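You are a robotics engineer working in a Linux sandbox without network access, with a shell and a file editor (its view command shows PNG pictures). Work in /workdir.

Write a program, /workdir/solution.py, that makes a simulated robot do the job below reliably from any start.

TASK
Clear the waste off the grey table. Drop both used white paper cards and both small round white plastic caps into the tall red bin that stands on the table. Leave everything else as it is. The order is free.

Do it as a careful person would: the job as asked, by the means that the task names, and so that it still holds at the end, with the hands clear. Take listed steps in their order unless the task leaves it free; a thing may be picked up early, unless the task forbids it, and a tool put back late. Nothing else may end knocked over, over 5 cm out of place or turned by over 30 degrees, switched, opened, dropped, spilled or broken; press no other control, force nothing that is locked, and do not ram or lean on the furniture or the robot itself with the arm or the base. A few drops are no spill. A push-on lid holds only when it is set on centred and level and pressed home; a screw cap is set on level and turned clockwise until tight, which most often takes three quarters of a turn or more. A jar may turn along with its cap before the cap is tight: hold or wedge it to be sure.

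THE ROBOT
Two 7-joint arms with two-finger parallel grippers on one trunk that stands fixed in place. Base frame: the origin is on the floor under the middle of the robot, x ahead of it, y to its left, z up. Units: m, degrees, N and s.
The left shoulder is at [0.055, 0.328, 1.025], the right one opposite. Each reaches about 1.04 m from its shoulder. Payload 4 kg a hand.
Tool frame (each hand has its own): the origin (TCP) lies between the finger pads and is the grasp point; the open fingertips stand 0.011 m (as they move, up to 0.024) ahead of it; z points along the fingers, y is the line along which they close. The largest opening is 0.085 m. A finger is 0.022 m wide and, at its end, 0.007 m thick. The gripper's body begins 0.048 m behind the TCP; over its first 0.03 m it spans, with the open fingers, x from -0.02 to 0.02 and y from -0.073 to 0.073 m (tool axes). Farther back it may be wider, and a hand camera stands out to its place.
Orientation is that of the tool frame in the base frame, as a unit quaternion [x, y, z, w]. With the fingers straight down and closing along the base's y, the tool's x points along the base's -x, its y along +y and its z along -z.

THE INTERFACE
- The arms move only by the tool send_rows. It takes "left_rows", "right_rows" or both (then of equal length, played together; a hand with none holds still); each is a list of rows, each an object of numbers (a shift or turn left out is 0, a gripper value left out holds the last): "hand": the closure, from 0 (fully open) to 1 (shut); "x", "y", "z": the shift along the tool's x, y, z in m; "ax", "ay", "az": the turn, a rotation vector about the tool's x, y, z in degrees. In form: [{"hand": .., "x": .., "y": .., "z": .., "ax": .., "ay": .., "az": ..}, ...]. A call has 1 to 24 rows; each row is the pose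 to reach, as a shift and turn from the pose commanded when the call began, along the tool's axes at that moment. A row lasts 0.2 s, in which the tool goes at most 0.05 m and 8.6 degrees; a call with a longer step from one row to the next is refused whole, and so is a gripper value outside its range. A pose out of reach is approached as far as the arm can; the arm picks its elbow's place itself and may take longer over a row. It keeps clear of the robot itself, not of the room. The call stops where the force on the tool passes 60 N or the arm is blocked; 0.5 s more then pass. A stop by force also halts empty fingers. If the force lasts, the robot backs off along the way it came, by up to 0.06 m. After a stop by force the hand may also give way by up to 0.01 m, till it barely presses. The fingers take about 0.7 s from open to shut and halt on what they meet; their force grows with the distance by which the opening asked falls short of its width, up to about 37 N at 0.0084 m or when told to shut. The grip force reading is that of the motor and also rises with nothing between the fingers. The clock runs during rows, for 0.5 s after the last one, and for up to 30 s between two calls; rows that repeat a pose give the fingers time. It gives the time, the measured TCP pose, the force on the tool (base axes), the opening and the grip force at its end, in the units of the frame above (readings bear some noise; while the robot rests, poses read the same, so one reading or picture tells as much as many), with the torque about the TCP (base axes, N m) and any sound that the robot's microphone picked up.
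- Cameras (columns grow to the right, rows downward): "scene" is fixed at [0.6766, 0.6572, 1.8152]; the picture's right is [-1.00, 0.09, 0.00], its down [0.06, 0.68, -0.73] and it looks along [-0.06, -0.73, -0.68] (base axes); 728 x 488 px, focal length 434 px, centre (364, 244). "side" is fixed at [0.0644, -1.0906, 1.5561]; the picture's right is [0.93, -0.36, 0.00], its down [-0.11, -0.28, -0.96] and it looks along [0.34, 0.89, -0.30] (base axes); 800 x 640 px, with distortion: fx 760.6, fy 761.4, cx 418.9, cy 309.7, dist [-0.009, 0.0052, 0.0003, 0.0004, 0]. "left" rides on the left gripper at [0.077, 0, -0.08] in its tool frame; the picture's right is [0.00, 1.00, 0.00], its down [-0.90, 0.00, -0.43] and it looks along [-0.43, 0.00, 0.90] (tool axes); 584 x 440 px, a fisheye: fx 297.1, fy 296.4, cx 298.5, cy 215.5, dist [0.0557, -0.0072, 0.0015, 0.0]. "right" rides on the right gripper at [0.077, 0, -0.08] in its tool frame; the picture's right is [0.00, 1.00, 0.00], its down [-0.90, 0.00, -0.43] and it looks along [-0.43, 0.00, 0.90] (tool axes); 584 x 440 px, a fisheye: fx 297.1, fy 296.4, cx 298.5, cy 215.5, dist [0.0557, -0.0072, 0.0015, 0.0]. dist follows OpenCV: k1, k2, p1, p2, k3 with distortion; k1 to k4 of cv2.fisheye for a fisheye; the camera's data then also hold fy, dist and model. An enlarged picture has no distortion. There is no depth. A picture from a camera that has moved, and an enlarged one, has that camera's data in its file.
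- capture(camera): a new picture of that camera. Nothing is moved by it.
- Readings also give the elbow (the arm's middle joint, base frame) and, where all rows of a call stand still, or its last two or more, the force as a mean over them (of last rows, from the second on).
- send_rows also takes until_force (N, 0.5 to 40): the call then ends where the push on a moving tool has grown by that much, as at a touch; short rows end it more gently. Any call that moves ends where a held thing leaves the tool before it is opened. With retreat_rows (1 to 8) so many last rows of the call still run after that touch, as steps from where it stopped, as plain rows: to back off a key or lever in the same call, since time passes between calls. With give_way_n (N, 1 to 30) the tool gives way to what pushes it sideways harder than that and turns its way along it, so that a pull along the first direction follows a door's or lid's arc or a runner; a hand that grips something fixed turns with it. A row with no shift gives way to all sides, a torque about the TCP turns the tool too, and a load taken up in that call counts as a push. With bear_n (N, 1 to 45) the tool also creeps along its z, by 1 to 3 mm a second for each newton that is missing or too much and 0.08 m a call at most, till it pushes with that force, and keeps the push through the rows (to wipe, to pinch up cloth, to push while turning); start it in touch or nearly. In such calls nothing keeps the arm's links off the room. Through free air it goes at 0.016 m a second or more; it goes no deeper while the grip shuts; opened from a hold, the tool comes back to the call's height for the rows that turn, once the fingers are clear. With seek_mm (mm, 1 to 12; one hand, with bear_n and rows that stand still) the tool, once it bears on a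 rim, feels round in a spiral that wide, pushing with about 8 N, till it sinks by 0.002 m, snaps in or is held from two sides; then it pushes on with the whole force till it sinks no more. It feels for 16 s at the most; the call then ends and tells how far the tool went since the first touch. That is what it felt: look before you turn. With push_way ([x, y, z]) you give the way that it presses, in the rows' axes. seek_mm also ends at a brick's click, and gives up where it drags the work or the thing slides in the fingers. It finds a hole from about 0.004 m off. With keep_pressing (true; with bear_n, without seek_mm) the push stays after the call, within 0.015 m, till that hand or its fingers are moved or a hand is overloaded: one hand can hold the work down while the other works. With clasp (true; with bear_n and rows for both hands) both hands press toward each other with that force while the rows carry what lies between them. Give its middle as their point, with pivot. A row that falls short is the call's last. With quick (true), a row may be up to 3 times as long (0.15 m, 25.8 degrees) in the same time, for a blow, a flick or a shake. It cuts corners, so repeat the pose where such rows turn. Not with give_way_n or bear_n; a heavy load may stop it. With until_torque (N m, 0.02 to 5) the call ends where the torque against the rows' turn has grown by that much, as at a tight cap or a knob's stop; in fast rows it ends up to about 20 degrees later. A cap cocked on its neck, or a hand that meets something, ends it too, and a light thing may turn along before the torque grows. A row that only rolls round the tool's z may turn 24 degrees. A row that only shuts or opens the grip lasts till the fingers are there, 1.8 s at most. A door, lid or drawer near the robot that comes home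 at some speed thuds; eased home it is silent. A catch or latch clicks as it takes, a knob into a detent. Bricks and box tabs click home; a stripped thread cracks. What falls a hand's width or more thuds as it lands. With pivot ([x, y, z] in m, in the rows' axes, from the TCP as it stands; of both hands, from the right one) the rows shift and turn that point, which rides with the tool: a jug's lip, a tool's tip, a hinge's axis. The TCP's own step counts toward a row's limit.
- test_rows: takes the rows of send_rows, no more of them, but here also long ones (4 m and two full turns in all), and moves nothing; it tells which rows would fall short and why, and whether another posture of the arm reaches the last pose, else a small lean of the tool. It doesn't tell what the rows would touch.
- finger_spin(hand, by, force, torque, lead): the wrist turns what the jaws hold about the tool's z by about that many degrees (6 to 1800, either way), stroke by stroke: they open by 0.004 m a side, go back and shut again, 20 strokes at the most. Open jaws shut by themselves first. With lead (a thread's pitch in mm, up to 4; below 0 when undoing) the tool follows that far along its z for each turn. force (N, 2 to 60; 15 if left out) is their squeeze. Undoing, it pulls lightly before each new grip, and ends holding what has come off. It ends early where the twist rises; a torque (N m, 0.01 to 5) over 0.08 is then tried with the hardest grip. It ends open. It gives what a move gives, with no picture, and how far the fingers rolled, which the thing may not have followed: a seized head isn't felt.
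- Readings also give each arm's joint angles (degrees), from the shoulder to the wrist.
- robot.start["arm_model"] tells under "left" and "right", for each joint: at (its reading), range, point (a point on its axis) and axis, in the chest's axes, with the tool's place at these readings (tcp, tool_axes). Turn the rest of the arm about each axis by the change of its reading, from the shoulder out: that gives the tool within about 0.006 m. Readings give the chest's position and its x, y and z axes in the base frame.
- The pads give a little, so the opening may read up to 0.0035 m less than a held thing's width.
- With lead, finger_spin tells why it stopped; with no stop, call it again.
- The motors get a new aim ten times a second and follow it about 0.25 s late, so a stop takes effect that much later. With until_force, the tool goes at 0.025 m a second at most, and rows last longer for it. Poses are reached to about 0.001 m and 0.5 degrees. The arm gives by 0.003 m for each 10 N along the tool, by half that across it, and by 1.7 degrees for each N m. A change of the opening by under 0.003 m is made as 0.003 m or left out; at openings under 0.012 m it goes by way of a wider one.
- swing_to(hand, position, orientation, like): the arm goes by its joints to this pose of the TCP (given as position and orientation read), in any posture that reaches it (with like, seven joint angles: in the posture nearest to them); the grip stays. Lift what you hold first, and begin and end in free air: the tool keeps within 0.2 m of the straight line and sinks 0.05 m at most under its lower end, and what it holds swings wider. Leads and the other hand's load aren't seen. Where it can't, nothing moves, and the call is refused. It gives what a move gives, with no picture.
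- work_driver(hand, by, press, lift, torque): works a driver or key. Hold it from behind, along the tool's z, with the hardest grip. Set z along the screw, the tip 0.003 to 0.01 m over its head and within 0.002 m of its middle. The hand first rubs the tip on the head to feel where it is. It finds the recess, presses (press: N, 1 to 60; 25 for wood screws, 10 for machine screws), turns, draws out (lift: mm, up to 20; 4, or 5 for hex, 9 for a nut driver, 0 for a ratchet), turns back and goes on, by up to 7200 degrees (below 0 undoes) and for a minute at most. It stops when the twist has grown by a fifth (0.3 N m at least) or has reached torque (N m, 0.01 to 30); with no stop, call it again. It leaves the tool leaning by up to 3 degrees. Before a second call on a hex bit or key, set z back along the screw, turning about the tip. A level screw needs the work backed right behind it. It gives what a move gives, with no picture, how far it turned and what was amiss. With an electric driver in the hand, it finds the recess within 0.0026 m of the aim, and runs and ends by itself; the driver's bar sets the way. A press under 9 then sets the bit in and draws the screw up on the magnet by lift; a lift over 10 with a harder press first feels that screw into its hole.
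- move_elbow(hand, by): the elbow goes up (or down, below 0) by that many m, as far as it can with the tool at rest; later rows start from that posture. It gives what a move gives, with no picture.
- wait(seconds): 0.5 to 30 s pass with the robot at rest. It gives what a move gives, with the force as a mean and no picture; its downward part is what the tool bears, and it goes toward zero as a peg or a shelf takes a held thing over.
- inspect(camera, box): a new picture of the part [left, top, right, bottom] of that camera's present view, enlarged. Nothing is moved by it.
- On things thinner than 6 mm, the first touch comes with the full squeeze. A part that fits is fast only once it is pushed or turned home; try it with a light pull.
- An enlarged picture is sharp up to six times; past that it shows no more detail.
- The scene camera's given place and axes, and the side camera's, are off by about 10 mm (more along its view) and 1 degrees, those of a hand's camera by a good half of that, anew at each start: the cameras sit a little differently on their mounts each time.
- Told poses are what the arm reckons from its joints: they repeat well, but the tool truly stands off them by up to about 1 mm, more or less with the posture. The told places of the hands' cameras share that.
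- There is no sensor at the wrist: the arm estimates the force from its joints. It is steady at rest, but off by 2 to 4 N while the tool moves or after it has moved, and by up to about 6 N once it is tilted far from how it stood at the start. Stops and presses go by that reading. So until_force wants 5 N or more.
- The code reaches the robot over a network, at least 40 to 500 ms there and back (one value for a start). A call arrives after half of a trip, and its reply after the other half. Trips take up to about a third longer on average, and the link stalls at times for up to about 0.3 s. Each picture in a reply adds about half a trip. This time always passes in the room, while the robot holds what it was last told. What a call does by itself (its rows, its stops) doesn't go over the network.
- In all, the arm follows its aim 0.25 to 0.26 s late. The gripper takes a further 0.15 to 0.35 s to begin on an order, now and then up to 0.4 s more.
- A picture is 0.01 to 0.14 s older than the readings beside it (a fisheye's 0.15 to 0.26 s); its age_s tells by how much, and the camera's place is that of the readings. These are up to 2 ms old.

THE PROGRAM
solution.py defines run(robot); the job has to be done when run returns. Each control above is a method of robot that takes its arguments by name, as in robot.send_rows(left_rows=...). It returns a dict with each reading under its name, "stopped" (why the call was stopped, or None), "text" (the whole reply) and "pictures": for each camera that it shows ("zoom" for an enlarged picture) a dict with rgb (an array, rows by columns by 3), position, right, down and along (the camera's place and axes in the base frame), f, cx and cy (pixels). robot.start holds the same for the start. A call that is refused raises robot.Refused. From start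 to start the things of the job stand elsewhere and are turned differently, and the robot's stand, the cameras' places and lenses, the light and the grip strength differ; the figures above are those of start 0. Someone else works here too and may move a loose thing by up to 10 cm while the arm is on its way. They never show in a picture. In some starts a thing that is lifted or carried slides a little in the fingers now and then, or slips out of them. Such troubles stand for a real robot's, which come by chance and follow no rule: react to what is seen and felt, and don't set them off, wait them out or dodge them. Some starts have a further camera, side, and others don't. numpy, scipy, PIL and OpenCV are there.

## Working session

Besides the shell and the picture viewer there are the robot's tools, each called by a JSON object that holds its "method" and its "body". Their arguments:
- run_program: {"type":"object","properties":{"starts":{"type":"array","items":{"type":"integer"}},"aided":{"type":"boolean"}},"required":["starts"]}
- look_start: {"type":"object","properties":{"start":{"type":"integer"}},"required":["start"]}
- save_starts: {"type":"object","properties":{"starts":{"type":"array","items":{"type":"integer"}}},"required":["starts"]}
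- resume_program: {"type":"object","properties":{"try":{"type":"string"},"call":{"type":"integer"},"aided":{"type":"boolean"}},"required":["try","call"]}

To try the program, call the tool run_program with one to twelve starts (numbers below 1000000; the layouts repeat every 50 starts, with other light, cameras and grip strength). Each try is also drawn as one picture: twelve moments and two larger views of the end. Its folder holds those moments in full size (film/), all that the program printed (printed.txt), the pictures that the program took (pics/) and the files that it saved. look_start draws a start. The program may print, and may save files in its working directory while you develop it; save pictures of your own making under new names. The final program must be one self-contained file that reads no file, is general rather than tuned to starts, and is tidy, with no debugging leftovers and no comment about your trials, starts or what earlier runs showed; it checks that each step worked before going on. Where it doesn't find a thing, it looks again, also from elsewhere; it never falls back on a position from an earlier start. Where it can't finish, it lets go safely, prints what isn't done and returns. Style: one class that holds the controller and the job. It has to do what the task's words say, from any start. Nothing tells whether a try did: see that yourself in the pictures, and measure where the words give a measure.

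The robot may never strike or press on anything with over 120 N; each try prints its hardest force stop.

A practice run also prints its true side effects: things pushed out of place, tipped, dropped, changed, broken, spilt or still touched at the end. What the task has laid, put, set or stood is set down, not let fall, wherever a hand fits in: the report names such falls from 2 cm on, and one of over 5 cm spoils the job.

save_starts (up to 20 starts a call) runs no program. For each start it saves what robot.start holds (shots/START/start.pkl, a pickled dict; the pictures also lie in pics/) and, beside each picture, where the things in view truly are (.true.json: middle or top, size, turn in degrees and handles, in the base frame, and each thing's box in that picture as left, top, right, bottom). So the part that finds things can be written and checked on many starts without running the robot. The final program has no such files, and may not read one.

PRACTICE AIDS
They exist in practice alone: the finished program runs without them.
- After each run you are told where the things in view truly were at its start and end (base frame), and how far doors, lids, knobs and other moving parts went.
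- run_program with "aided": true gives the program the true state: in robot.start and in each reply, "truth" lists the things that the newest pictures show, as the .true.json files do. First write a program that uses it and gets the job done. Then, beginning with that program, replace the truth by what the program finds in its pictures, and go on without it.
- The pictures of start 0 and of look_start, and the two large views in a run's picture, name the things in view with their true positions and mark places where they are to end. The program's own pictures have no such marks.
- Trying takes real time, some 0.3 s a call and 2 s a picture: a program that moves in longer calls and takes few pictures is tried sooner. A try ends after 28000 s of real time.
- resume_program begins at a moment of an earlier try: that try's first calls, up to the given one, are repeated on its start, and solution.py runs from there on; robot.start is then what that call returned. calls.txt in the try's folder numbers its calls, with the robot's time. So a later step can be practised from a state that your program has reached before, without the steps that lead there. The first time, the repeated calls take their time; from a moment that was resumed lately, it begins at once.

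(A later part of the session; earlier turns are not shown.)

View /workdir/viz/a.png

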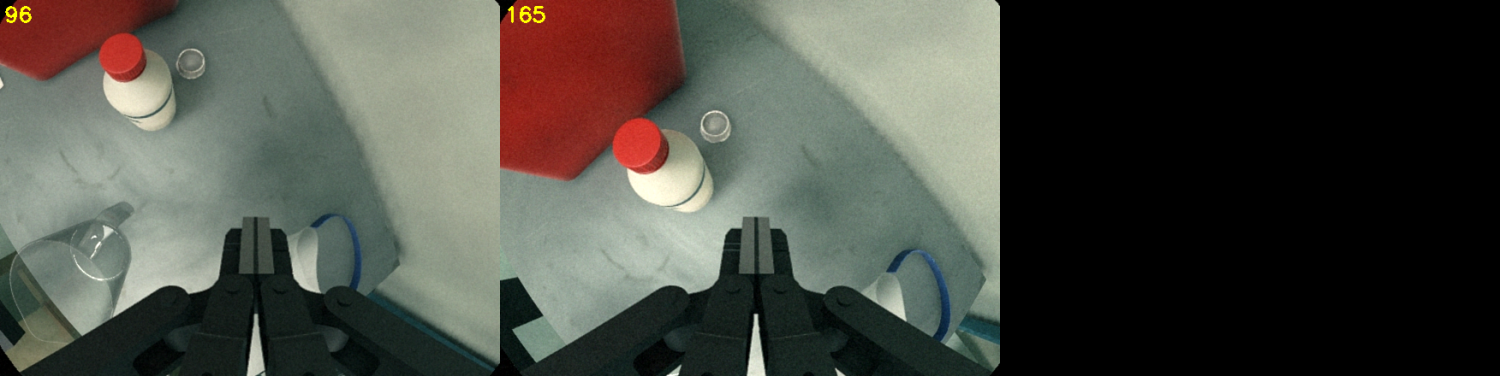

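```bash
cd /workdir && wc -l parts/*.py && cat parts/a_geometry.py parts/b_kinematics.py
```

```text
   202 parts/a_geometry.py
   117 parts/b_kinematics.py
    78 parts/c_planning.py
   118 parts/d_motion.py
   209 parts/e_seeing.py
   163 parts/f_cards.py
   223 parts/g_things.py
   246 parts/h_survey.py
    81 parts/i_caps.py
   157 parts/j_cards.py
   111 parts/k_carry.py
    78 parts/l_job.py
  1783 total
"""Clears two paper cards and two plastic caps off a table into the tall red bin on it.

The table is surveyed with the hand cameras and every move is planned against what was seen.
A cap is pinched from above.  A card is drawn part way over the table's edge and then taken by
its faces.  Each thing is looked at again before it is touched, and the table is surveyed until
nothing is left on it.
"""
import cv2
import numpy as np
from scipy import ndimage, optimize
from scipy.sparse import csgraph
from scipy.spatial import cKDTree
from scipy.spatial.transform import Rotation

UP = np.array([0.0, 0.0, 1.0])

# How many cards there are to clear away, and how many caps.
PIECES = 2
# How often one piece is tried at the most, and how many goes there are in all.
MOST_TRIES, MOST_ROUNDS = 5, 30

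# Sizes of the things, in m.
CARD_HALF = np.array([0.0635, 0.038])
CARD_THICKNESS = 0.0015
TABLE_LENGTH, TABLE_DEPTH = 1.2, 0.6
CAP_RADIUS, CAP_RIM, CAP_HEIGHT = 0.022, 0.018, 0.02
BIN_HEIGHT, BIN_HALF_TOP, BIN_HALF_FOOT, BIN_CORNER = 0.42, 0.15, 0.122, 0.025
BOTTLE_RADIUS, BOTTLE_HEIGHT = 0.034, 0.191
JUG_RADIUS, JUG_FOOT, JUG_HEIGHT, JUG_HANDLE = 0.06, 0.048, 0.145, 0.09
# Outlines of the round things: heights, and the radius at each.
BOTTLE_SHAPE = ((0.0, 0.13, 0.168, BOTTLE_HEIGHT), (BOTTLE_RADIUS, BOTTLE_RADIUS, 0.018, 0.018))
JUG_SHAPE = ((0.0, JUG_HEIGHT), (JUG_FOOT, JUG_RADIUS))

# A card is pinched with the fingers this far open, their tips this far outside the table's edge.
PINCH_OPENING, EDGE_GAP = 0.035, 0.007

# Gaps kept while travelling: hand to table, fingers to table, arm to things, arm to robot.
TRAVEL_GAPS = np.array([0.04, 0.035, 0.04, 0.025])
JOINT_WEIGHTS = np.array([1.0, 1.0, 0.8, 0.8, 0.5, 0.5, 0.25])

# The arm as balls: link, centre in the frame of the link's joint (arm stretched upward, y toward
# the robot's outer side), radius.
ARM_BALLS = [
    (0, 0, -0.005, 0.05, 0.05), (0, 0, -0.025, 0.128, 0.052),
    (1, 0, 0.025, 0.0, 0.052), (1, 0, 0.03, 0.06, 0.043), (1, 0, 0.022, 0.12, 0.045), (1, 0, 0.008, 0.18, 0.048),
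    (2, 0, 0.0, 0.02, 0.048), (2, 0, 0.012, 0.08, 0.046), (2, 0, 0.02, 0.14, 0.043), (2, 0, 0.02, 0.21, 0.052),
    (3, 0, -0.025, 0.0, 0.052), (3, 0, -0.03, 0.06, 0.041), (3, 0, -0.022, 0.12, 0.039), (3, 0, -0.008, 0.18, 0.04),
    (4, 0, 0.0, 0.02, 0.04), (4, 0, 0.018, 0.06, 0.04), (4, 0, 0.028, 0.106, 0.042),
    (5, 0, -0.028, 0.0, 0.042), (5, 0, -0.018, 0.045, 0.04), (5, 0, 0.0, 0.085, 0.04),
]
# The hand without its fingers, in the tool frame: centre, radius.
HAND_BALLS = [
    (0, 0, -0.185, 0.041), (0, 0, -0.148, 0.041), (0, 0, -0.112, 0.041), (0, -0.014, -0.078, 0.028),
    (0, 0.014, -0.078, 0.028),
    (-0.04, 0, -0.135, 0.021), (-0.04, 0, -0.105, 0.021), (0.058, 0, -0.105, 0.016), (0.083, 0, -0.092, 0.021),
    (0.062, -0.03, -0.147, 0.022), (0.062, 0, -0.147, 0.024), (0.062, 0.03, -0.147, 0.022),
]


def unit(v):
    v = np.asarray(v, float)
    return v / np.linalg.norm(v, axis=-1, keepdims=True)


def wrap(angle, period=2 * np.pi):
    return (angle + period / 2) % period - period / 2


def heading(angle):
    """Level unit vectors for angles about the vertical."""
    angle = np.asarray(angle, float)
    return np.stack([np.cos(angle), np.sin(angle), np.zeros_like(angle)], -1)


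def turn_about(axis, angle):
    """Rotation matrices about a coordinate axis (0, 1 or 2), for an array of angles."""
    angle = np.asarray(angle, float)
    i, j = (axis + 1) % 3, (axis + 2) % 3
    m = np.zeros(angle.shape + (3, 3))
    m[..., axis, axis] = 1
    m[..., i, i] = m[..., j, j] = np.cos(angle)
    m[..., j, i] = np.sin(angle)
    m[..., i, j] = -m[..., j, i]
    return m


def tool_frame(z, x):
    """Tool axes, as columns, with the fingers along z and the camera's side as near x as can be."""
    z, x = np.broadcast_arrays(unit(z), np.asarray(x, float))
    y = unit(np.cross(z, x))
    return np.stack([np.cross(y, z), y, z], -1)


def product(*lists):
    """All combinations of the lists' values, one flat array for each list."""
    return [g.ravel() for g in np.meshgrid(*lists, indexing="ij")]


def finger_reach(opening):
    """How far the fingertips stand ahead of the TCP."""
    return 0.0246 - 0.0133 * (opening / 0.085) ** 3


def finger_balls(opening):
    tip, half = finger_reach(opening), opening / 2
    knuckle = 0.045 + 0.012 * opening / 0.085
    balls = []
    for side in (-1, 1):
        for x in (-0.006, 0.006):
            balls += [(x, side * (half + 0.0035), tip - back, 0.0055) for back in (0.0055, 0.016)]
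        balls += [(0, side * (half + 0.007), tip - 0.03, 0.013), (0, side * (half + 0.014), tip - 0.048, 0.018),
                  (0, side * (half + 0.014 + knuckle) / 2, -0.052, 0.02), (0, side * knuckle, -0.078, 0.02)]
    return balls


def box_distance(points, low, high):
    d = np.maximum(np.asarray(low) - points, points - np.asarray(high))
    return np.linalg.norm(np.maximum(d, 0), axis=-1) + np.minimum(d.max(-1), 0)


def segment_distance(points, a, b):
    a, b = np.asarray(a, float), np.asarray(b, float)
    share = np.clip((points - a) @ (b - a) / max((b - a) @ (b - a), 1e-12), 0, 1)
    return np.linalg.norm(points - a - share[..., None] * (b - a), axis=-1)


def unblocked(directions, centres, radii):
    """Which sight lines from the origin miss all the balls, other than those right at the origin."""
    span = np.linalg.norm(centres, axis=1)
    apart = span > 0.05
    return (directions @ unit(centres[apart]).T < np.sqrt(np.maximum(1 - (radii / span)[apart] ** 2, 0))).all(-1)


def card_border(long_count, short_count):
    """Points along a card's four sides, in its own frame, and the sides' outward directions."""
    points, normals = [], []
    for axis, count in ((1, long_count), (0, short_count)):
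        for sign in (1, -1):
            normal = sign * np.eye(3)[axis]
            for share in (np.arange(count) + 0.5) / count * 1.8 - 0.9:
                points.append(normal * CARD_HALF[axis] + np.eye(3)[1 - axis] * share * CARD_HALF[1 - axis])
                normals.append(normal)
    return np.array(points), np.array(normals)


def project(picture, points):
    """Pixels (column, row) of base-frame points, and whether they fall inside the picture."""
    d = np.asarray(points, float) - picture["position"]
    x, y, z = d @ picture["right"], d @ picture["down"], d @ picture["along"]
    k = picture.get("dist")
    if picture.get("model") == "fisheye":
        r = np.maximum(np.hypot(x, y), 1e-9)
        t = np.arctan2(r, z)
        t2 = t * t
        scale = t * (1 + t2 * (k[0] + t2 * (k[1] + t2 * (k[2] + t2 * k[3])))) / r
        x, y, ahead = x * scale, y * scale, t < 1.02
    else:
        ahead = z > 0.02
        x, y = x / np.maximum(z, 0.02), y / np.maximum(z, 0.02)
        if k is not None:
            r2 = np.minimum(x * x + y * y, 2.0)
            scale = 1 + r2 * (k[0] + r2 * (k[1] + r2 * k[4]))
            x, y = (x * scale + 2 * k[2] * x * y + k[3] * (r2 + 2 * x * x),
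                    y * scale + 2 * k[3] * x * y + k[2] * (r2 + 2 * y * y))
    u, v = picture["cx"] + picture["f"] * x, picture["cy"] + picture.get("fy", picture["f"]) * y
    rows, columns = picture["rgb"].shape[:2]
    return np.stack([u, v], -1), ahead & (u >= 1) & (u <= columns - 2) & (v >= 1) & (v <= rows - 2)


def rays(picture, pixels):
    """Unit directions in the base frame through pixels (column, row)."""
    pixels = np.asarray(pixels, float)
    x = (pixels[..., 0] - picture["cx"]) / picture["f"]
    y = (pixels[..., 1] - picture["cy"]) / picture.get("fy", picture["f"])
    k, z = picture.get("dist"), np.ones_like(x)
    if picture.get("model") == "fisheye":
        r = np.maximum(np.hypot(x, y), 1e-9)
        t = r
        for _ in range(6):
            t2 = t * t
            t = r / (1 + t2 * (k[0] + t2 * (k[1] + t2 * (k[2] + t2 * k[3]))))
        x, y, z = x * np.sin(t) / r, y * np.sin(t) / r, np.cos(t)
    elif k is not None:
        r2 = x * x + y * y
        scale = 1 + r2 * (k[0] + r2 * (k[1] + r2 * k[4]))
        x, y = x / scale, y / scale
    return unit(x[..., None] * picture["right"] + y[..., None] * picture["down"] + z[..., None] * picture["along"])


def on_level(picture, pixels, height):
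    """Where the rays through pixels meet the level plane at that height."""
    d = rays(picture, pixels)
    return picture["position"] + d * ((height - picture["position"][2]) / np.minimum(d[..., 2], -1e-3))[..., None]


def sample(image, pixels):
    """Bilinear samples of an image at an array of pixels (column, row)."""
    flat = np.asarray(pixels, np.float32).reshape(-1, 2)
    padded = np.pad(flat, ((0, -len(flat) % 512), (0, 0))).reshape(-1, 512, 2)
    values = cv2.remap(image, padded, None, cv2.INTER_LINEAR, borderMode=cv2.BORDER_REPLICATE)
    return values.reshape((-1,) + image.shape[2:])[:len(flat)].reshape(np.shape(pixels)[:-1] + image.shape[2:])


class TableClearer:
    """The controller and the job."""

    def __init__(self, robot):
        self.robot = robot
        self.reading = dict(robot.start)
        self.random = np.random.default_rng(0)
        self.views = []
        self.mounts = {"left": np.zeros(6), "right": np.zeros(6)}
        self.aim_doubt = {"left": 0.015, "right": 0.015}
        self.height_doubt = 0.03
        self.surveyed = self.felt = False
        self.bin = self.bin_from_afar = self.table = None
        self.tall_things, self.fixed_points, self.low_things = [], np.zeros((0, 3)), None
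        self.things = []
        self.loads = {"left": [], "right": []}
        self.way_back = None
        self.hand = "right"
        self.binned = {"cap": 0, "card": 0}
        self.arms = {hand: self.arm_model(hand) for hand in ("left", "right")}

    # ------------------------------------------------------------------ kinematics

    def arm_model(self, hand):
        """The arm's chain with all joints at zero, when it stands stretched upward."""
        told = self.robot.start["arm_model"][hand]
        points, axes = np.array(told["point"] + [told["tcp"]]), unit(told["axis"])
        tool = np.array(told["tool_axes"]).T
        for i, angle in enumerate(np.radians(told["at"])):
            back = Rotation.from_rotvec(-angle * axes[i]).as_matrix()
            points[i + 1:] = (points[i + 1:] - points[i]) @ back.T + points[i]
            axes[i + 1:], tool = axes[i + 1:] @ back.T, back @ tool
        points += self.robot.start["chest position"]
        balls = np.array(ARM_BALLS)
        balls[:, 2] *= np.sign(points[0, 1])
        return {"points": points, "steps": np.diff(points, axis=0), "signs": np.sign(axes.sum(1)),
                "tool": Rotation.from_matrix(tool).as_matrix(), "range": np.radians(told["range"]), "balls": balls}

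    def chain(self, hand, q):
        """Axes and origins of the seven joints' frames and of the tool, for rows of joint angles."""
        arm = self.arms[hand]
        q = np.atleast_2d(q) * arm["signs"]
        axes, origins = np.empty((len(q), 8, 3, 3)), np.empty((len(q), 8, 3))
        frame, origins[:, 0] = np.eye(3), arm["points"][0]
        for i in range(7):
            axes[:, i] = frame = frame @ turn_about(1 if i % 2 else 2, q[:, i])
            origins[:, i + 1] = origins[:, i] + frame @ arm["steps"][i]
        axes[:, 7] = frame @ arm["tool"]
        return axes, origins

    def converge(self, hand, q, position, frame=None, rounds=4):
        """The least change of the joint angles that brings the tool to the poses, and whether it got there."""
        arm, q = self.arms[hand], np.array(np.atleast_2d(q))
        size = 3 if frame is None else 6
        for done in range(rounds + 1):
            axes, origins = self.chain(hand, q)
            error = position - origins[:, 7]
            if frame is not None:
                error = np.concatenate([error, 0.5 * np.cross(axes[:, 7], frame, axis=-2).sum(-1)], 1)
            if done == rounds:
                break
            spin = np.stack([axes[:, i, :, 1 if i % 2 else 2] for i in range(7)], 1) * arm["signs"][:, None]
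            jacobian = np.concatenate([np.cross(spin, origins[:, 7:] - origins[:, :7]), spin], 2)[..., :size]
            normal = jacobian.transpose(0, 2, 1) @ jacobian + 1e-5 * np.eye(size)
            q += np.clip((jacobian @ np.linalg.solve(normal, error[..., None]))[..., 0], -0.3, 0.3)
        return q, np.abs(error).max(1) < 1e-3

    def limit_room(self, hand, q):
        limits = self.arms[hand]["range"]
        return np.minimum(q - limits[:, 0], limits[:, 1] - q).min(-1)

    def postures(self, hand, positions, frames, swivels=16):
        """Joint angles that reach the poses, for elbow places all round, and the pose that each one reaches."""
        arm = self.arms[hand]
        positions, frames = np.broadcast_arrays(np.reshape(positions, (-1, 3, 1)), np.reshape(frames, (-1, 3, 3)))
        positions, heights = positions[..., 0], arm["points"][:, 2]
        upper, fore = heights[3] - heights[1], heights[5] - heights[3]
        span = positions - (heights[7] - heights[5]) * frames[:, :, 2] - [*arm["points"][0, :2], heights[1]]
        bend = ((span ** 2).sum(1) - upper ** 2 - fore ** 2) / (2 * upper * fore)
        index, swivel, shoulder_way, wrist_way = product(
            np.flatnonzero((bend > -0.8) & (bend < 0.95)), np.arange(swivels) * 2 * np.pi / swivels, (1, -1), (1, -1))
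        span, elbow = span[index], np.arccos(bend[index])
        lean = np.arctan2(fore * np.sin(elbow), upper + fore * np.cos(elbow))
        upper_axes = (turn_about(2, np.arctan2(span[:, 1], span[:, 0]))
                      @ turn_about(1, np.arctan2(np.hypot(span[:, 0], span[:, 1]), span[:, 2]))
                      @ turn_about(2, swivel) @ turn_about(1, -lean))
        wrist = (upper_axes @ turn_about(1, elbow)).transpose(0, 2, 1) @ frames[index] @ arm["tool"].T

        def three_angles(m, way):
            return [np.arctan2(way * m[:, 1, 2], way * m[:, 0, 2]), way * np.arccos(np.clip(m[:, 2, 2], -1, 1)),
                    np.arctan2(way * m[:, 2, 1], -way * m[:, 2, 0])]

        q = np.stack(three_angles(upper_axes, shoulder_way) + [elbow] + three_angles(wrist, wrist_way), 1)
        q *= arm["signs"]
        keep = self.limit_room(hand, q) > 0.04
        q, index = q[keep], index[keep]
        q, there = self.converge(hand, q, positions[index], frames[index], 3)
        keep = there & (self.limit_room(hand, q) > 0.07)
        return q[keep], index[keep]

    def balls(self, hand, q, opening):
        """Centres of the balls that stand for the arm, for rows of joint angles, and their radii and links."""
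        axes, origins = self.chain(hand, q)
        on_tool = np.array(HAND_BALLS + finger_balls(opening) + self.loads[hand])
        balls = np.vstack([self.arms[hand]["balls"], np.column_stack([np.full(len(on_tool), 7), on_tool])])
        links = balls[:, 0].astype(int)
        centres = np.concatenate([origins[:, [i]] + balls[links == i, 1:4] @ axes[:, i].transpose(0, 2, 1)
                                  for i in np.unique(links)], 1)
        return centres, balls[:, 4], links

    def joints(self, hand):
        return np.radians(self.reading[hand + "_joint angles"])

    def pose(self, hand):
        return (np.array(self.reading[hand + "_position"]),
                Rotation.from_quat(self.reading[hand + "_orientation"]).as_matrix())
```

```bash
cd /workdir && cat parts/c_planning.py parts/d_motion.py
```

```text
    # ------------------------------------------------------------------ clearance

    def on_table(self, points):
        """Points in the table's frame: inward from its front edge, leftward along it, up from its top."""
        return (points - self.table["origin"]) @ self.table["axes"]

    def from_table(self, points):
        return np.asarray(points, float) @ self.table["axes"].T + self.table["origin"]

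    def bin_distance(self, points):
        """Distance to the bin, which counts as solid except for the upper part of its hollow."""
        p = (points - self.bin["foot"]) @ turn_about(2, self.bin["yaw"])
        z = p[..., 2]
        half = BIN_HALF_FOOT + (BIN_HALF_TOP - BIN_HALF_FOOT) * np.clip(z / BIN_HEIGHT, 0, 1)
        a, b = np.abs(p[..., 0]) - half + BIN_CORNER, np.abs(p[..., 1]) - half + BIN_CORNER
        side = np.hypot(np.maximum(a, 0), np.maximum(b, 0)) + np.minimum(np.maximum(a, b), 0) - BIN_CORNER
        wall = np.hypot(np.maximum(np.maximum(side, -side - 0.015), 0), np.maximum(z - BIN_HEIGHT, 0))
        return np.where(side < 0, np.minimum(wall, np.maximum(z - 0.6 * BIN_HEIGHT, 0)), wall)

    def table_distance(self, points):
        p = self.on_table(points)
        right, left = self.table["ends"]
        slab = box_distance(p, (0, right, -0.03), (TABLE_DEPTH, left, 0))
        legs = np.maximum(np.hypot(p[..., 0] - 0.05, np.minimum(p[..., 1] - right, left - p[..., 1]) - 0.05) - 0.04,
                          p[..., 2] + 0.03)
        return np.minimum(slab, legs)

    def thing_distance(self, points):
        """Distance to the bin, to what else stands on the table, and to the room behind and beside it."""
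        p = self.on_table(points)
        right, left = self.table["ends"]
        gap = np.minimum(TABLE_DEPTH - p[..., 0], self.bin_distance(points) - (0.0 if self.surveyed else 0.03))
        gap = np.minimum(gap, np.hypot(np.maximum(p[..., 1] - right, 0), np.maximum(-p[..., 0] - 0.05, 0)))
        gap = np.minimum(gap, left + 0.3 - p[..., 1])
        if not self.surveyed:
            gap = np.minimum(gap, box_distance(p, (0.03, right, 0), (TABLE_DEPTH, left, BOTTLE_HEIGHT)))
        for centre, heights, radii in self.tall_things:
            side = np.hypot(points[..., 0] - centre[0], points[..., 1] - centre[1]) - np.interp(p[..., 2], heights, radii)
            gap = np.minimum(gap, np.hypot(np.maximum(side, 0), np.maximum(p[..., 2] - heights[-1], 0)))
        if self.low_things is not None:
            low = p[..., 2] < 0.24
            gap[low] = np.minimum(gap[low], self.low_things.query(points[low], distance_upper_bound=0.1)[0] - 0.005)
        return gap

    def robot_clearance(self, hand, centres, radii, links):
        """Least gap between the arm and the robot's stand, its other arm and its own upper part."""
        far, outer = links >= 2, links >= 4
        c, r = centres[:, far], radii[far]
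        gap = np.minimum(box_distance(c, (-0.11, -0.48, 0.0), (0.165, 0.48, 0.74)), c[..., 0] + 0.3)
        gap = np.minimum(gap, segment_distance(c, (-0.035, 0, 0.74), (-0.035, 0, 1.6)) - 0.03)
        gap = np.minimum(gap, box_distance(c, (-0.08, -0.1, 1.52), (0.09, 0.1, 1.68)))
        for arm in self.arms.values():
            gap = np.minimum(gap, segment_distance(c, [*arm["points"][0, :2], 0.74], arm["points"][0]) - 0.05)
        gap = (gap - r).min(1)

        def pairs(a, ra, b, rb):
            squares = (a ** 2).sum(-1)[..., None] + (b ** 2).sum(-1)[:, None] - 2 * a @ b.transpose(0, 2, 1)
            return (np.sqrt(np.maximum(squares, 0)) - ra[:, None] - rb).min((1, 2))

        other = "left" if hand == "right" else "right"
        others, other_radii, _ = self.balls(other, self.joints(other), self.reading[other + "_opening"])
        big, other_big = radii > 0.017, other_radii > 0.017
        near = pairs(centres[:, far & big], radii[far & big], others[:, other_big], other_radii[other_big])
        own = pairs(centres[:, outer & big], radii[outer & big], centres[:, links <= 2], radii[links <= 2])
        return np.minimum(gap, np.minimum(near - 0.025, own))

    def clearances(self, hand, q, opening):
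        """For rows of joint angles, the least gaps: hand to table, fingers to table, to things, to the robot."""
        q, out = np.atleast_2d(q), []
        for part in np.array_split(q, len(q) // 1000 + 1):
            centres, radii, links = self.balls(hand, part, opening)
            far, fingers = links >= 2, radii < 0.015
            table = self.table_distance(centres) - radii
            out.append(np.stack([table[:, far & ~fingers].min(1), table[:, fingers].min(1),
                                 (self.thing_distance(centres[:, far]) - radii[far]).min(1),
                                 self.robot_clearance(hand, centres, radii, links)], 1))
        return np.concatenate(out)

    # ------------------------------------------------------------------ planning

    def rank(self, hand, positions, frames, opening, need, cost, swivels=12):
        """Ways to follow the candidate tool paths (candidate, pose), best first, as (cost, candidate, joints).

        The joints are those at the path's first pose; the search starts at its last, the tightest.
        """
        wrist = positions[:, -1] - frames[:, -1, :, 2] * np.ptp(self.arms[hand]["points"][5:, 2])
        near = np.flatnonzero(np.linalg.norm(wrist - self.arms[hand]["points"][1], axis=1)
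                              < np.ptp(self.arms[hand]["points"][1:6, 2]))
        balls = np.array(HAND_BALLS + finger_balls(opening) + self.loads[hand])
        gaps = self.thing_distance(positions[near, :, None] + balls[:, :3] @ np.swapaxes(frames[near], -1, -2))
        gaps = (gaps - balls[:, 3]).min((1, 2))
        near = near[np.argsort(cost[near] + 60 * np.maximum(0.035 - gaps, 0) + 1e3 * (gaps < need[2]))]
        near = near[:min((gaps >= need[2]).sum(), 500)]
        if not len(near):
            return []
        q, index = self.postures(hand, positions[near, -1], frames[near, -1], swivels)
        index = near[index]
        least, room = np.full((len(q), 4), 1.0), np.full(len(q), np.pi)
        for step in range(positions.shape[1] - 1, -1, -1):
            if not len(q):
                return []
            moved, there = self.converge(hand, q, positions[index, step], frames[index, step], 3)
            there &= np.abs(moved - q).max(1) < 0.6
            least = np.minimum(least, self.clearances(hand, moved, opening))
            room = np.minimum(room, np.minimum(self.limit_room(hand, moved), moved[:, 3] - 0.25))
            keep = there & (least >= need).all(1) & (room > 0.07)
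            q, index, least, room = moved[keep], index[keep], least[keep], room[keep]
        total = (cost[index] + 60 * np.maximum(0.035 - least[:, 2], 0) + 20 * np.maximum(0.05 - least[:, 3], 0)
                 + 30 * np.maximum(0.025 - least[:, 0], 0) + 3 * np.maximum(0.3 - room, 0)
                 + 0.12 * np.linalg.norm((q - self.joints(hand)) * JOINT_WEIGHTS, axis=1))
        return [(total[i], index[i], q[i]) for i in np.argsort(total)]

    def passable(self, hand, q, ends, care):
        """Which postures keep that share of the travelling gaps; near a move's ends, the gaps found there will do."""
        gaps = self.clearances(hand, np.vstack([ends, q]), self.reading[hand + "_opening"])
        away = np.linalg.norm((q[:, None] - ends) * JOINT_WEIGHTS, axis=2)
        need = (gaps[:len(ends)] - 0.003 + 0.04 * np.maximum(away - 0.1, 0)[..., None]).min(1)
        return (gaps[len(ends):] >= np.minimum(care * TRAVEL_GAPS, need)).all(1)

    def line_passable(self, hand, a, b, ends, care):
        q = np.linspace(a, b, int(np.linalg.norm((a - b) * JOINT_WEIGHTS) / 0.025) + 3)
        return self.passable(hand, q[::6], ends, care).all() and self.passable(hand, q, ends, care).all()

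    def route(self, hand, goal):
        """Joint waypoints from the present posture to the goal that keep clear of everything, or None."""
        ends, limits = np.array([self.joints(hand), goal]), self.arms[hand]["range"]
        if self.line_passable(hand, *ends, ends, 1.0):
            return [goal]
        for count, spread, care in ((150, 0.5, 1.0), (300, 1.0, 0.6)):
            share = np.clip(self.random.uniform(-0.25, 1.25, (count * 6, 1)), 0, 1)
            q = ends[0] + share * (ends[1] - ends[0])
            q += self.random.normal(size=q.shape) * self.random.uniform(0.1, spread, share.shape)
            q = np.clip(q, limits[:, 0] + 0.1, limits[:, 1] - 0.1)
            nodes = np.vstack([ends, q[self.passable(hand, q, ends, care)][:count]])
            costs = 0.15 + np.linalg.norm((nodes[:, None] - nodes) * JOINT_WEIGHTS, axis=2)
            checked = np.zeros(costs.shape, bool)
            for _ in range(count):
                reach, before = csgraph.dijkstra(costs, indices=0, return_predecessors=True)
                if not np.isfinite(reach[1]):
                    break
                path = [1]
                while path[0]:
                    path.insert(0, before[path[0]])
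                fresh = [(a, b) for a, b in zip(path, path[1:]) if not checked[a, b]]
                if not fresh:
                    return list(nodes[path[1:]])
                for a, b in fresh:
                    checked[a, b] = checked[b, a] = True
                    if not self.line_passable(hand, nodes[a], nodes[b], ends, care):
                        costs[a, b] = costs[b, a] = np.inf
        return None

    # ------------------------------------------------------------------ moving

    def call(self, control, **arguments):
        reply = getattr(self.robot, control)(**arguments)
        self.reading.update(reply)
        return reply

    def swing(self, hand, goal):
        """Moves along the straight joint-space line, in pieces short enough for the robot to take as they are."""
        start = self.joints(hand)
        tcp = self.chain(hand, np.linspace(start, goal, 21))[1][:, 7]
        bows = segment_distance(tcp, tcp[0], tcp[-1]).max() > 0.08
        if bows or tcp[:, 2].min() < min(tcp[0, 2], tcp[-1, 2]) - 0.025 or np.abs(goal - start).max() > 1.6:
            return self.swing(hand, (start + goal) / 2) and self.swing(hand, goal)
        axes, origins = self.chain(hand, goal)
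        try:
            reply = self.call("swing_to", hand=hand, position=origins[0, 7].tolist(), like=np.degrees(goal).tolist(),
                              orientation=Rotation.from_matrix(axes[0, 7]).as_quat().tolist())
        except self.robot.Refused:
            return False
        return not reply["stopped"] and np.abs(self.joints(hand) - goal).max() < 0.2

    def travel(self, hand, goal):
        path = self.route(hand, goal)
        return path is not None and all(self.swing(hand, q) for q in path)

    def approach(self, hand, ways):
        """Travels to the start of the best of the ranked ways that it can reach; gives its candidate, or None."""
        return next((candidate for _, candidate, q in ways[:2] + ways[2:100:16] if self.travel(hand, q)), None)

    def glide(self, hand, position, frame=None, speed=0.1, pause=0, **options):
        """Moves the tool in a straight line; gives the reason of a stop, or None."""
        here, axes = self.pose(hand)
        shift = (np.asarray(position) - here) @ axes
        turn = np.zeros(3) if frame is None else Rotation.from_matrix(axes.T @ frame).as_rotvec(degrees=True)
        count = int(min(max(np.linalg.norm(shift) / (0.2 * speed), np.linalg.norm(turn) / 6), 22 - pause)) + 1
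        shares = [0.0] * pause + list(np.arange(1, count + 1) / count) + [1.0]
        rows = [dict(zip(("x", "y", "z", "ax", "ay", "az"), map(float, s * np.append(shift, turn)))) for s in shares]
        return self.call("send_rows", **{hand + "_rows": rows}, **options)["stopped"]

    def set_opening(self, hand, opening):
        rows = [{"hand": float(np.clip(1 - opening / 0.085, 0, 1))}] * 2
        return self.call("send_rows", **{hand + "_rows": rows})[hand + "_opening"]
```

```bash
cd /workdir && cat parts/h_survey.py parts/i_caps.py
```

```text
    # ------------------------------------------------------------------ surveying

    def look(self, hand):
        self.call("wait", seconds=0.5)
        view = self.add_view(hand, self.call("capture", camera=hand)["pictures"][hand])
        if self.surveyed:
            self.find_waste(view)
            self.note(view)
        return view

    def find_waste(self, view):
        """Lists the cards and caps that a view shows; while the table's height is in doubt, tries other heights."""
        cards = self.find_cards(view)
        for height in (-0.03, -0.06, 0.03):
            if self.height_doubt > 0.01 and not any(card["merit"] > 0.7 for card in cards):
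                cards = self.find_cards(view, height)
        caps = self.find_caps(view)
        for cap in self.find_toppled_caps(view) if self.surveyed else []:
            if all(np.linalg.norm(cap["at"] - other["at"]) > 0.03 for other in caps):
                caps.append(cap)
        view["seen"], view["level"] = cards + caps, self.table["origin"][2]

    def note(self, view):
        """Brings the list of the waste on the table up to date with a view."""
        fresh = [seen for seen in view["seen"] if -0.01 < self.on_table(seen["at"])[0] < TABLE_DEPTH - 0.02
                 and self.past_tall_things(view["position"], seen["at"][None], -0.01)[0]]
        for thing in self.things:
            same = [s for s in fresh if s["kind"] == thing["kind"] and np.linalg.norm(s["at"] - thing["at"]) < 0.025]
            if same:
                fresh = [s for s in fresh if s is not same[0]]
                if same[0]["pixel"] / same[0]["merit"] ** 2 < 1.3 * thing["pixel"] / thing["merit"] ** 2:
                    thing.update(same[0])
                thing["belief"] = min(thing["belief"] + same[0]["merit"], 2)
            else:
                ring = thing["at"] + (0.03 if thing["kind"] == "cap" else 0.06) * heading(np.arange(8) * np.pi / 4)
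                if (self.look_at(view, "white", ring)[1] & self.past_tall_things(view["position"], ring)).all():
                    thing["belief"] -= np.clip((0.7 - np.linalg.norm(view["position"] - thing["at"])) / 0.4, 0, 1)
        things = [t for t in self.things if t["belief"] > 0] + [dict(s, belief=s["merit"]) for s in fresh]
        self.things = [t for t in things if t["belief"] >= 0.7
                       or not any(o["belief"] > t["belief"] and self.waste_distance(o, t["at"]) < 0.015 for o in things)]

    def waste(self):
        """The cards and caps that have been seen well enough to count on."""
        return [thing for thing in self.things if thing["belief"] >= 0.7]

    def missing(self):
        """The kinds of waste of which a piece is neither in the bin nor known on the table."""
        return [kind for kind, count in self.binned.items()
                if count + sum(thing["kind"] == kind for thing in self.waste()) < PIECES]

    def past_tall_things(self, eyes, points, margin=0.005):
        """Which sight lines from the eyes to the points pass the bottle and the jug by."""
        line = eyes - points
        clear = np.ones(line.shape[:-1], bool)
        for centre, heights, radii in self.tall_things:
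            for height in np.linspace(0.1, 0.9, 5) * heights[-1]:
                passing = points + line * (centre[2] + height - points[..., 2:]) / line[..., 2:]
                clear &= np.linalg.norm((passing - centre)[..., :2], axis=-1) > np.interp(height, heights, radii) + margin
        return clear

    def camera_on_tool(self, hand):
        """A hand's camera as a picture's data in the tool's frame."""
        view = next(v for v in self.views if v["camera"] == hand)
        position, axes = view["tool"]
        return dict(view, position=(view["position"] - position) @ axes,
                    **{k: view[k] @ axes for k in ("right", "down", "along")})

    def sight(self, hand, positions, frames, points):
        """How well a hand's camera, with the fingers shut, sees the points from each tool pose: 0 to 1."""
        camera, fingers = self.camera_on_tool(hand), np.array(HAND_BALLS + finger_balls(0.0))
        local = (points - positions[:, None]) @ frames
        eyes = (positions + frames @ camera["position"])[:, None]
        directions = unit(local - camera["position"])
        seen = project(camera, local)[1] & (directions @ camera["along"] > np.cos(0.9)) & self.past_bin(eyes, points)
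        seen &= unblocked(directions, fingers[:, :3] - camera["position"], fingers[:, 3] + 0.006)
        seen &= self.past_tall_things(eyes, points)
        line = eyes - points
        span = np.linalg.norm(line, axis=-1)
        return seen * np.clip((0.85 - span ** 2 / np.maximum(line[..., 2], 0.01)) / 0.35, 0, 1)

    def viewpoints(self, hand, count=2500):
        """Postures from which the hand's camera looks down on the table, with their tool poses."""
        right, left = self.table["ends"]
        draw = self.random.uniform
        eyes = self.from_table(draw((-0.12, right + 0.1, 0.3), (0.45, left - 0.05, 0.5), (count, 3)))
        lean, way = draw(0, 0.75, (count, 1)), heading(draw(-np.pi, np.pi, count))
        frames = tool_frame(way * np.sin(lean) - UP * np.cos(lean), heading(draw(-np.pi, np.pi, count)))
        positions = eyes - frames @ self.camera_on_tool(hand)["position"]
        q, index = self.postures(hand, positions, frames, 8)
        order = np.argsort(np.linalg.norm((q - self.joints(hand)) * JOINT_WEIGHTS, axis=1))
        order = order[self.limit_room(hand, q[order]) > 0.15]
        order = order[np.unique(index[order], return_index=True)[1]]
        order = order[(self.clearances(hand, q[order], 0.0) > TRAVEL_GAPS + [0, 0, 0.02, 0.02]).all(1)][:500]
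        return q[order], positions[index[order]], frames[index[order]]

    def next_view(self, hand, points, weights, earlier, least_gain):
        """Goes where the camera adds most to the earlier views of the points, and looks; None if nowhere does."""
        q, positions, frames = self.viewpoints(hand)
        if not len(q):
            return None
        gain = self.sight(hand, positions, frames, points) * weights
        for view in (v for v in earlier if v["tool"] is not None):
            had = self.sight(view["camera"], view["tool"][0][None], view["tool"][1][None], points)
            had *= self.look_at(view, "white", points)[1]
            alike = 0.5 + 0.5 * frames[:, :, 0] @ view["tool"][1][:, 0]
            gain *= 1 - had * (0.45 + 0.35 * alike[:, None])
        gain = gain.sum(1) / weights.sum()
        worth = gain / (1 + 0.2 * np.linalg.norm((q - self.joints(hand)) * JOINT_WEIGHTS, axis=1))
        for i in np.argsort(-worth)[:6]:
            if gain[i] > least_gain and self.travel(hand, q[i]):
                return self.look(hand)
        return None

    def update_room(self):
        """Refits the cameras' mounts, the table and the bin to all the views so far, and lists the waste anew."""
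        close = [v for v in self.views if v["tool"] is not None]
        for view in close:
            if abs(view.get("level", 0.0) - self.table["origin"][2]) > 0.006:
                self.find_waste(view)
        cards = [seen for view in close for seen in view["seen"] if seen["kind"] == "card" and seen["merit"] > 0.7]
        if cards:
            self.calibrate(cards)
        height = self.table["origin"][2] if cards or self.felt else None
        fit, _ = self.fit_bin(self.views, [[*self.bin["foot"], self.bin["yaw"]]], height)
        self.bin = {"foot": np.array([*fit[:2], height or fit[2]]), "yaw": fit[3]}
        self.fit_table(self.views, self.bin["foot"][2])
        self.refine_edge(close)
        self.things = []
        for view in close:
            for seen in view["seen"]:
                if seen["kind"] == "card":
                    self.place_card(seen)
                else:
                    pixel, height = seen["middle"]
                    seen["at"] = on_level(view, pixel, self.bin["foot"][2] + height) - height * UP
            self.note(view)

    def first_look(self):
        """Finds the bin and the table from afar; if need be, the hands are raised and tipped to look again."""
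        for camera, picture in self.robot.start["pictures"].items():
            self.add_view(camera, picture)
        for _ in range(3):
            fit, share = self.find_bin(self.views)
            if share > 0.5:
                self.bin = {"foot": fit[:3], "yaw": fit[3]}
                self.fit_table(self.views, fit[2])
                self.update_room()
                return True
            for hand in self.arms:
                position, axes = self.pose(hand)
                self.glide(hand, position + [-0.03, 0, 0.06], turn_about(1, -0.3) @ axes, until_force=10)
            for camera in self.robot.start["pictures"]:
                self.add_view(camera, self.call("capture", camera=camera)["pictures"][camera])
        return False

    def bin_moved(self):
        """Checks in the scene camera that the bin stands where it did, and follows it if it doesn't."""
        if self.bin_from_afar is None:
            self.bin_from_afar = self.fit_bin([dict(view, doubt=1e-4) for view in self.views if view["camera"] == "scene"],
                                              [[*self.bin["foot"], self.bin["yaw"]]])[0]
        before = self.bin_from_afar
        if before is None:
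            return False
        self.add_view("scene", self.call("capture", camera="scene")["pictures"]["scene"])
        view = dict(self.views.pop(), doubt=1e-4)
        if view["outline"] is None or len(view["outline"]) < 40:
            return False
        now, share = self.fit_bin([view], [before + [0, 0, 0, turn] for turn in (0, 0.5, -0.5)], before[2])
        shift, turn = (now - before)[:3] * [1, 1, 0], wrap(now[3] - before[3], np.pi / 2)
        print("bin", shift.round(3), round(turn, 2), round(share, 2), len(view["outline"]))
        if share < 0.75 or np.linalg.norm(shift) + 0.15 * abs(turn) < 0.025:
            return False
        self.bin, self.bin_from_afar = {"foot": self.bin["foot"] + shift, "yaw": self.bin["yaw"] + turn}, now
        return True

    def open_places(self, around, near, far):
        """Places on the table, with weights that fall off with their distance from a point."""
        points = self.table_grid(0.03).reshape(-1, 3)
        points = points[self.bin_distance(points + 0.01 * UP) > 0.01]
        return points, np.clip((far - np.linalg.norm((points - around)[:, :2], axis=1)) / (far - near), 0.02, 1)

    def survey(self, hand):
        """Looks the table over, most closely round the bin and the waste, and maps what stands on it."""
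        self.set_opening(hand, 0.0)
        for count in range(14):
            points, weights = self.open_places(self.bin["foot"] - 0.1 * self.table["axes"][:, 0], 0.35, 0.65)
            for thing in self.things:
                weights *= 1 + 2 * (np.linalg.norm(points - thing["at"], axis=1) < 0.07)
            points, weights = np.vstack([points, points[::3] + 0.16 * UP]), np.append(weights, weights[::3])
            if not self.next_view(hand, points, weights, self.views, 0.004):
                break
            self.update_room()
            if count >= 5 and not self.missing() and self.map_obstacles():
                break
        self.map_obstacles()
        self.surveyed = True

    def search(self, hand, around, least, most):
        """Looks at the table afresh, first round a place and then ever farther off, while a piece is missing."""
        self.set_opening(hand, 0.0)
        first = len(self.views)
        for count in range(most):
            if count >= least and not self.missing():
                break
            self.avoid()
            points, weights = self.open_places(around, 0.12 + 0.05 * count, 0.25 + 0.1 * count)
            for thing in self.things:
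                if 0.2 < thing["belief"] < 0.7:
                    weights *= 1 + 8 * (np.linalg.norm(points - thing["at"], axis=1) < 0.05)
            if not self.next_view(hand, points, weights, self.views[first:], 0.002):
                break
        self.map_obstacles()

    def feel_table(self, hand):
        """Touches a bare spot of the table with the shut fingers, to learn its height."""
        spots = self.table_grid(0.04)[2:8].reshape(-1, 3)
        spots = spots[self.thing_distance(spots + 0.02 * UP) > 0.06]
        for thing in self.things:
            spots = spots[self.waste_distance(thing, spots) > 0.04]
        spots = spots[np.argsort(np.linalg.norm(spots - self.bin["foot"], axis=1))[:20]]
        index, turn = product(np.arange(len(spots)), np.radians(np.arange(0, 360, 60)))
        path = spots[index][:, None] + UP * (finger_reach(0.0) + np.array([[0.08], [0.0]]))
        frames = np.repeat(tool_frame(-UP, heading(turn))[:, None], 2, 1)
        chosen = self.approach(hand, self.rank(hand, path, frames, 0.0, [0.02, -0.005, 0.03, 0.02], 0.0 * turn))
        if chosen is None:
            return
        hover, spot = path[chosen]
        slack = 0.008 + min(3 * self.height_doubt, 0.05)
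        self.glide(hand, spot + slack * UP)
        stopped = self.glide(hand, spot - slack * UP, speed=0.01, until_force=5)
        height = self.pose(hand)[0][2] - finger_reach(0.0)
        self.glide(hand, hover)
        if stopped and abs(height - self.table["origin"][2]) < slack - 0.002:
            self.table["origin"][2], self.height_doubt, self.felt = height, 0.0005, True
            self.update_room()
            self.map_obstacles()

    def rest(self, hand):
        """Draws an arm back beside the robot, out of the other one's way."""
        side = np.sign(self.arms[hand]["points"][0, 1])
        x, y, z, turn = product((0.05, 0.15), (0.55, 0.65), (1.15, 1.25), np.radians([0, 90, 180, 270]))
        positions, frames = np.column_stack([x, side * y, z]), tool_frame(-UP, heading(turn))
        ways = self.rank(hand, positions[:, None], frames[:, None], self.reading[hand + "_opening"],
                         TRAVEL_GAPS, np.zeros(len(x)))
        return any(self.travel(hand, q) for _, _, q in ways[:4])

    # ------------------------------------------------------------------ taking a cap

    def seen_again(self, hand, thing, reach):
        """Looks, and corrects a piece's place; False if it isn't seen within reach of where it was."""
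        place = thing["at"]
        view = self.look(hand)
        near = [s for s in view["seen"] if s["kind"] == thing["kind"] and np.linalg.norm(s["at"] - place) < reach]
        if near:
            thing.update(min(near, key=lambda s: np.linalg.norm(s["at"] - place)))
            self.things = [t for t in self.things if t is not thing and np.linalg.norm(t["at"] - thing["at"]) > 0.025]
            self.things.append(thing)
        return bool(near)

    def forget(self, thing):
        self.things = [t for t in self.things if t is not thing]

    def cap_ways(self, hand, cap, opening, gap):
        """Ranked ways to pinch a cap, with their tool paths and axes: across it, or by its wall if opened little."""
        by_wall = opening < 2 * CAP_RADIUS
        way, lean, slant, rise = product(
            np.radians(np.arange(0, 360, 10)), np.radians(np.arange(-32, 57, 8)),
            np.radians(np.arange(-48, 49, 12) if by_wall else [-9, 0, 9]), (0.0, 1.0))
        frames = turn_about(2, way) @ turn_about(0, slant) @ turn_about(1, -lean) @ tool_frame(-UP, (1, 0, 0))
        x, y, z = np.moveaxis(frames, -1, 0)
        height = 0.004 + np.abs(frames[:, 2]) @ [0.011, opening / 2 + 0.007, 0.008]
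        grasp = cap["at"] + height[:, None] * UP - z * (finger_reach(min(opening, 2 * CAP_RIM)) - 0.008)
        if by_wall:
            grasp -= np.where(y[:, 2:] < 0, -1, 1) * unit(y * [1, 1, 0]) * CAP_RIM
        back = unit(rise[:, None] * UP - z)
        path = np.stack([grasp + share * back for share in (0.085, 0.04, 0.0)], 1)
        steep = unit(path[:, 0] + 0.077 * x - 0.08 * z - cap["at"])[:, 2]
        cost = 0.8 * np.abs(lean) + 3 * np.abs(slant) + 4 * np.maximum(0.75 - steep, 0)
        cost += 0.8 * np.linalg.norm(cap["axis"][:2]) * (1 - np.abs(y @ cap["axis"]))
        cost += self.random.uniform(0, 0.1 + 0.4 * cap.get("tries", 0), len(z))
        self.avoid(but=cap)
        ways = self.rank(hand, path, np.repeat(frames[:, None], 3, 1), opening, [0.008, 0.0, gap, 0.015], cost)
        self.avoid()
        return ways, path, frames

    def cap_hidden(self, cap):
        """Whether the fingers hide much of a cap in the newest view."""
        rim = cap["at"] + CAP_HEIGHT * UP + CAP_RADIUS * heading(np.arange(12) * np.pi / 6)
        return self.look_at(self.views[-1], "white", rim)[1].mean() < 0.8

    def take_cap(self, hand, cap):
        """Picks a cap up; False if that failed, None if this hand has no way to it."""
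        grips = [(0.066, 0.015), (0.056, 0.008)] + ([(0.016, 0.01), (0.016, 0.004)] if cap["axis"][2] > 0.5 else [])
        for opening, gap in grips:
            ways, path, frames = self.cap_ways(hand, cap, opening, gap)
            if ways:
                break
        else:
            return None
        self.set_opening(hand, opening)
        chosen = self.approach(hand, ways)
        if chosen is None:
            return False
        planned = cap["at"]
        (far, near, grasp), frame = path[chosen] - planned, frames[chosen]
        if not (self.seen_again(hand, cap, 0.02) or self.cap_hidden(cap)) or np.linalg.norm(cap["at"] - planned) > gap:
            return False
        stopped = self.glide(hand, cap["at"] + near, frame)
        if not stopped and (self.seen_again(hand, cap, 0.008) or self.cap_hidden(cap)):
            stopped = self.glide(hand, cap["at"] + grasp, frame, speed=0.025, until_force=8)
            if not stopped or np.linalg.norm(self.pose(hand)[0] - cap["at"] - grasp) < 0.004:
                if self.set_opening(hand, 0.0) > (0.012 if opening > 2 * CAP_RADIUS else 0.001):
                    self.lift(hand, cap, [(0, 0, 0.016, 0.028)], cap["at"] + far, opening, [cap["at"] + far])
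                    return True
                self.set_opening(hand, opening)
        self.glide(hand, planned + far, frame)
        return False

    def lift(self, hand, thing, balls, position, opening, retreat):
        """Lifts a gripped piece, for which these balls stand from now on, and notes how to put it back."""
        grasp, frame = self.pose(hand)
        self.forget(thing)
        self.loads[hand] = balls
        if self.glide(hand, position, frame):
            self.glide(hand, position, frame)
        self.way_back = self.joints(hand), grasp, frame, opening, retreat
```

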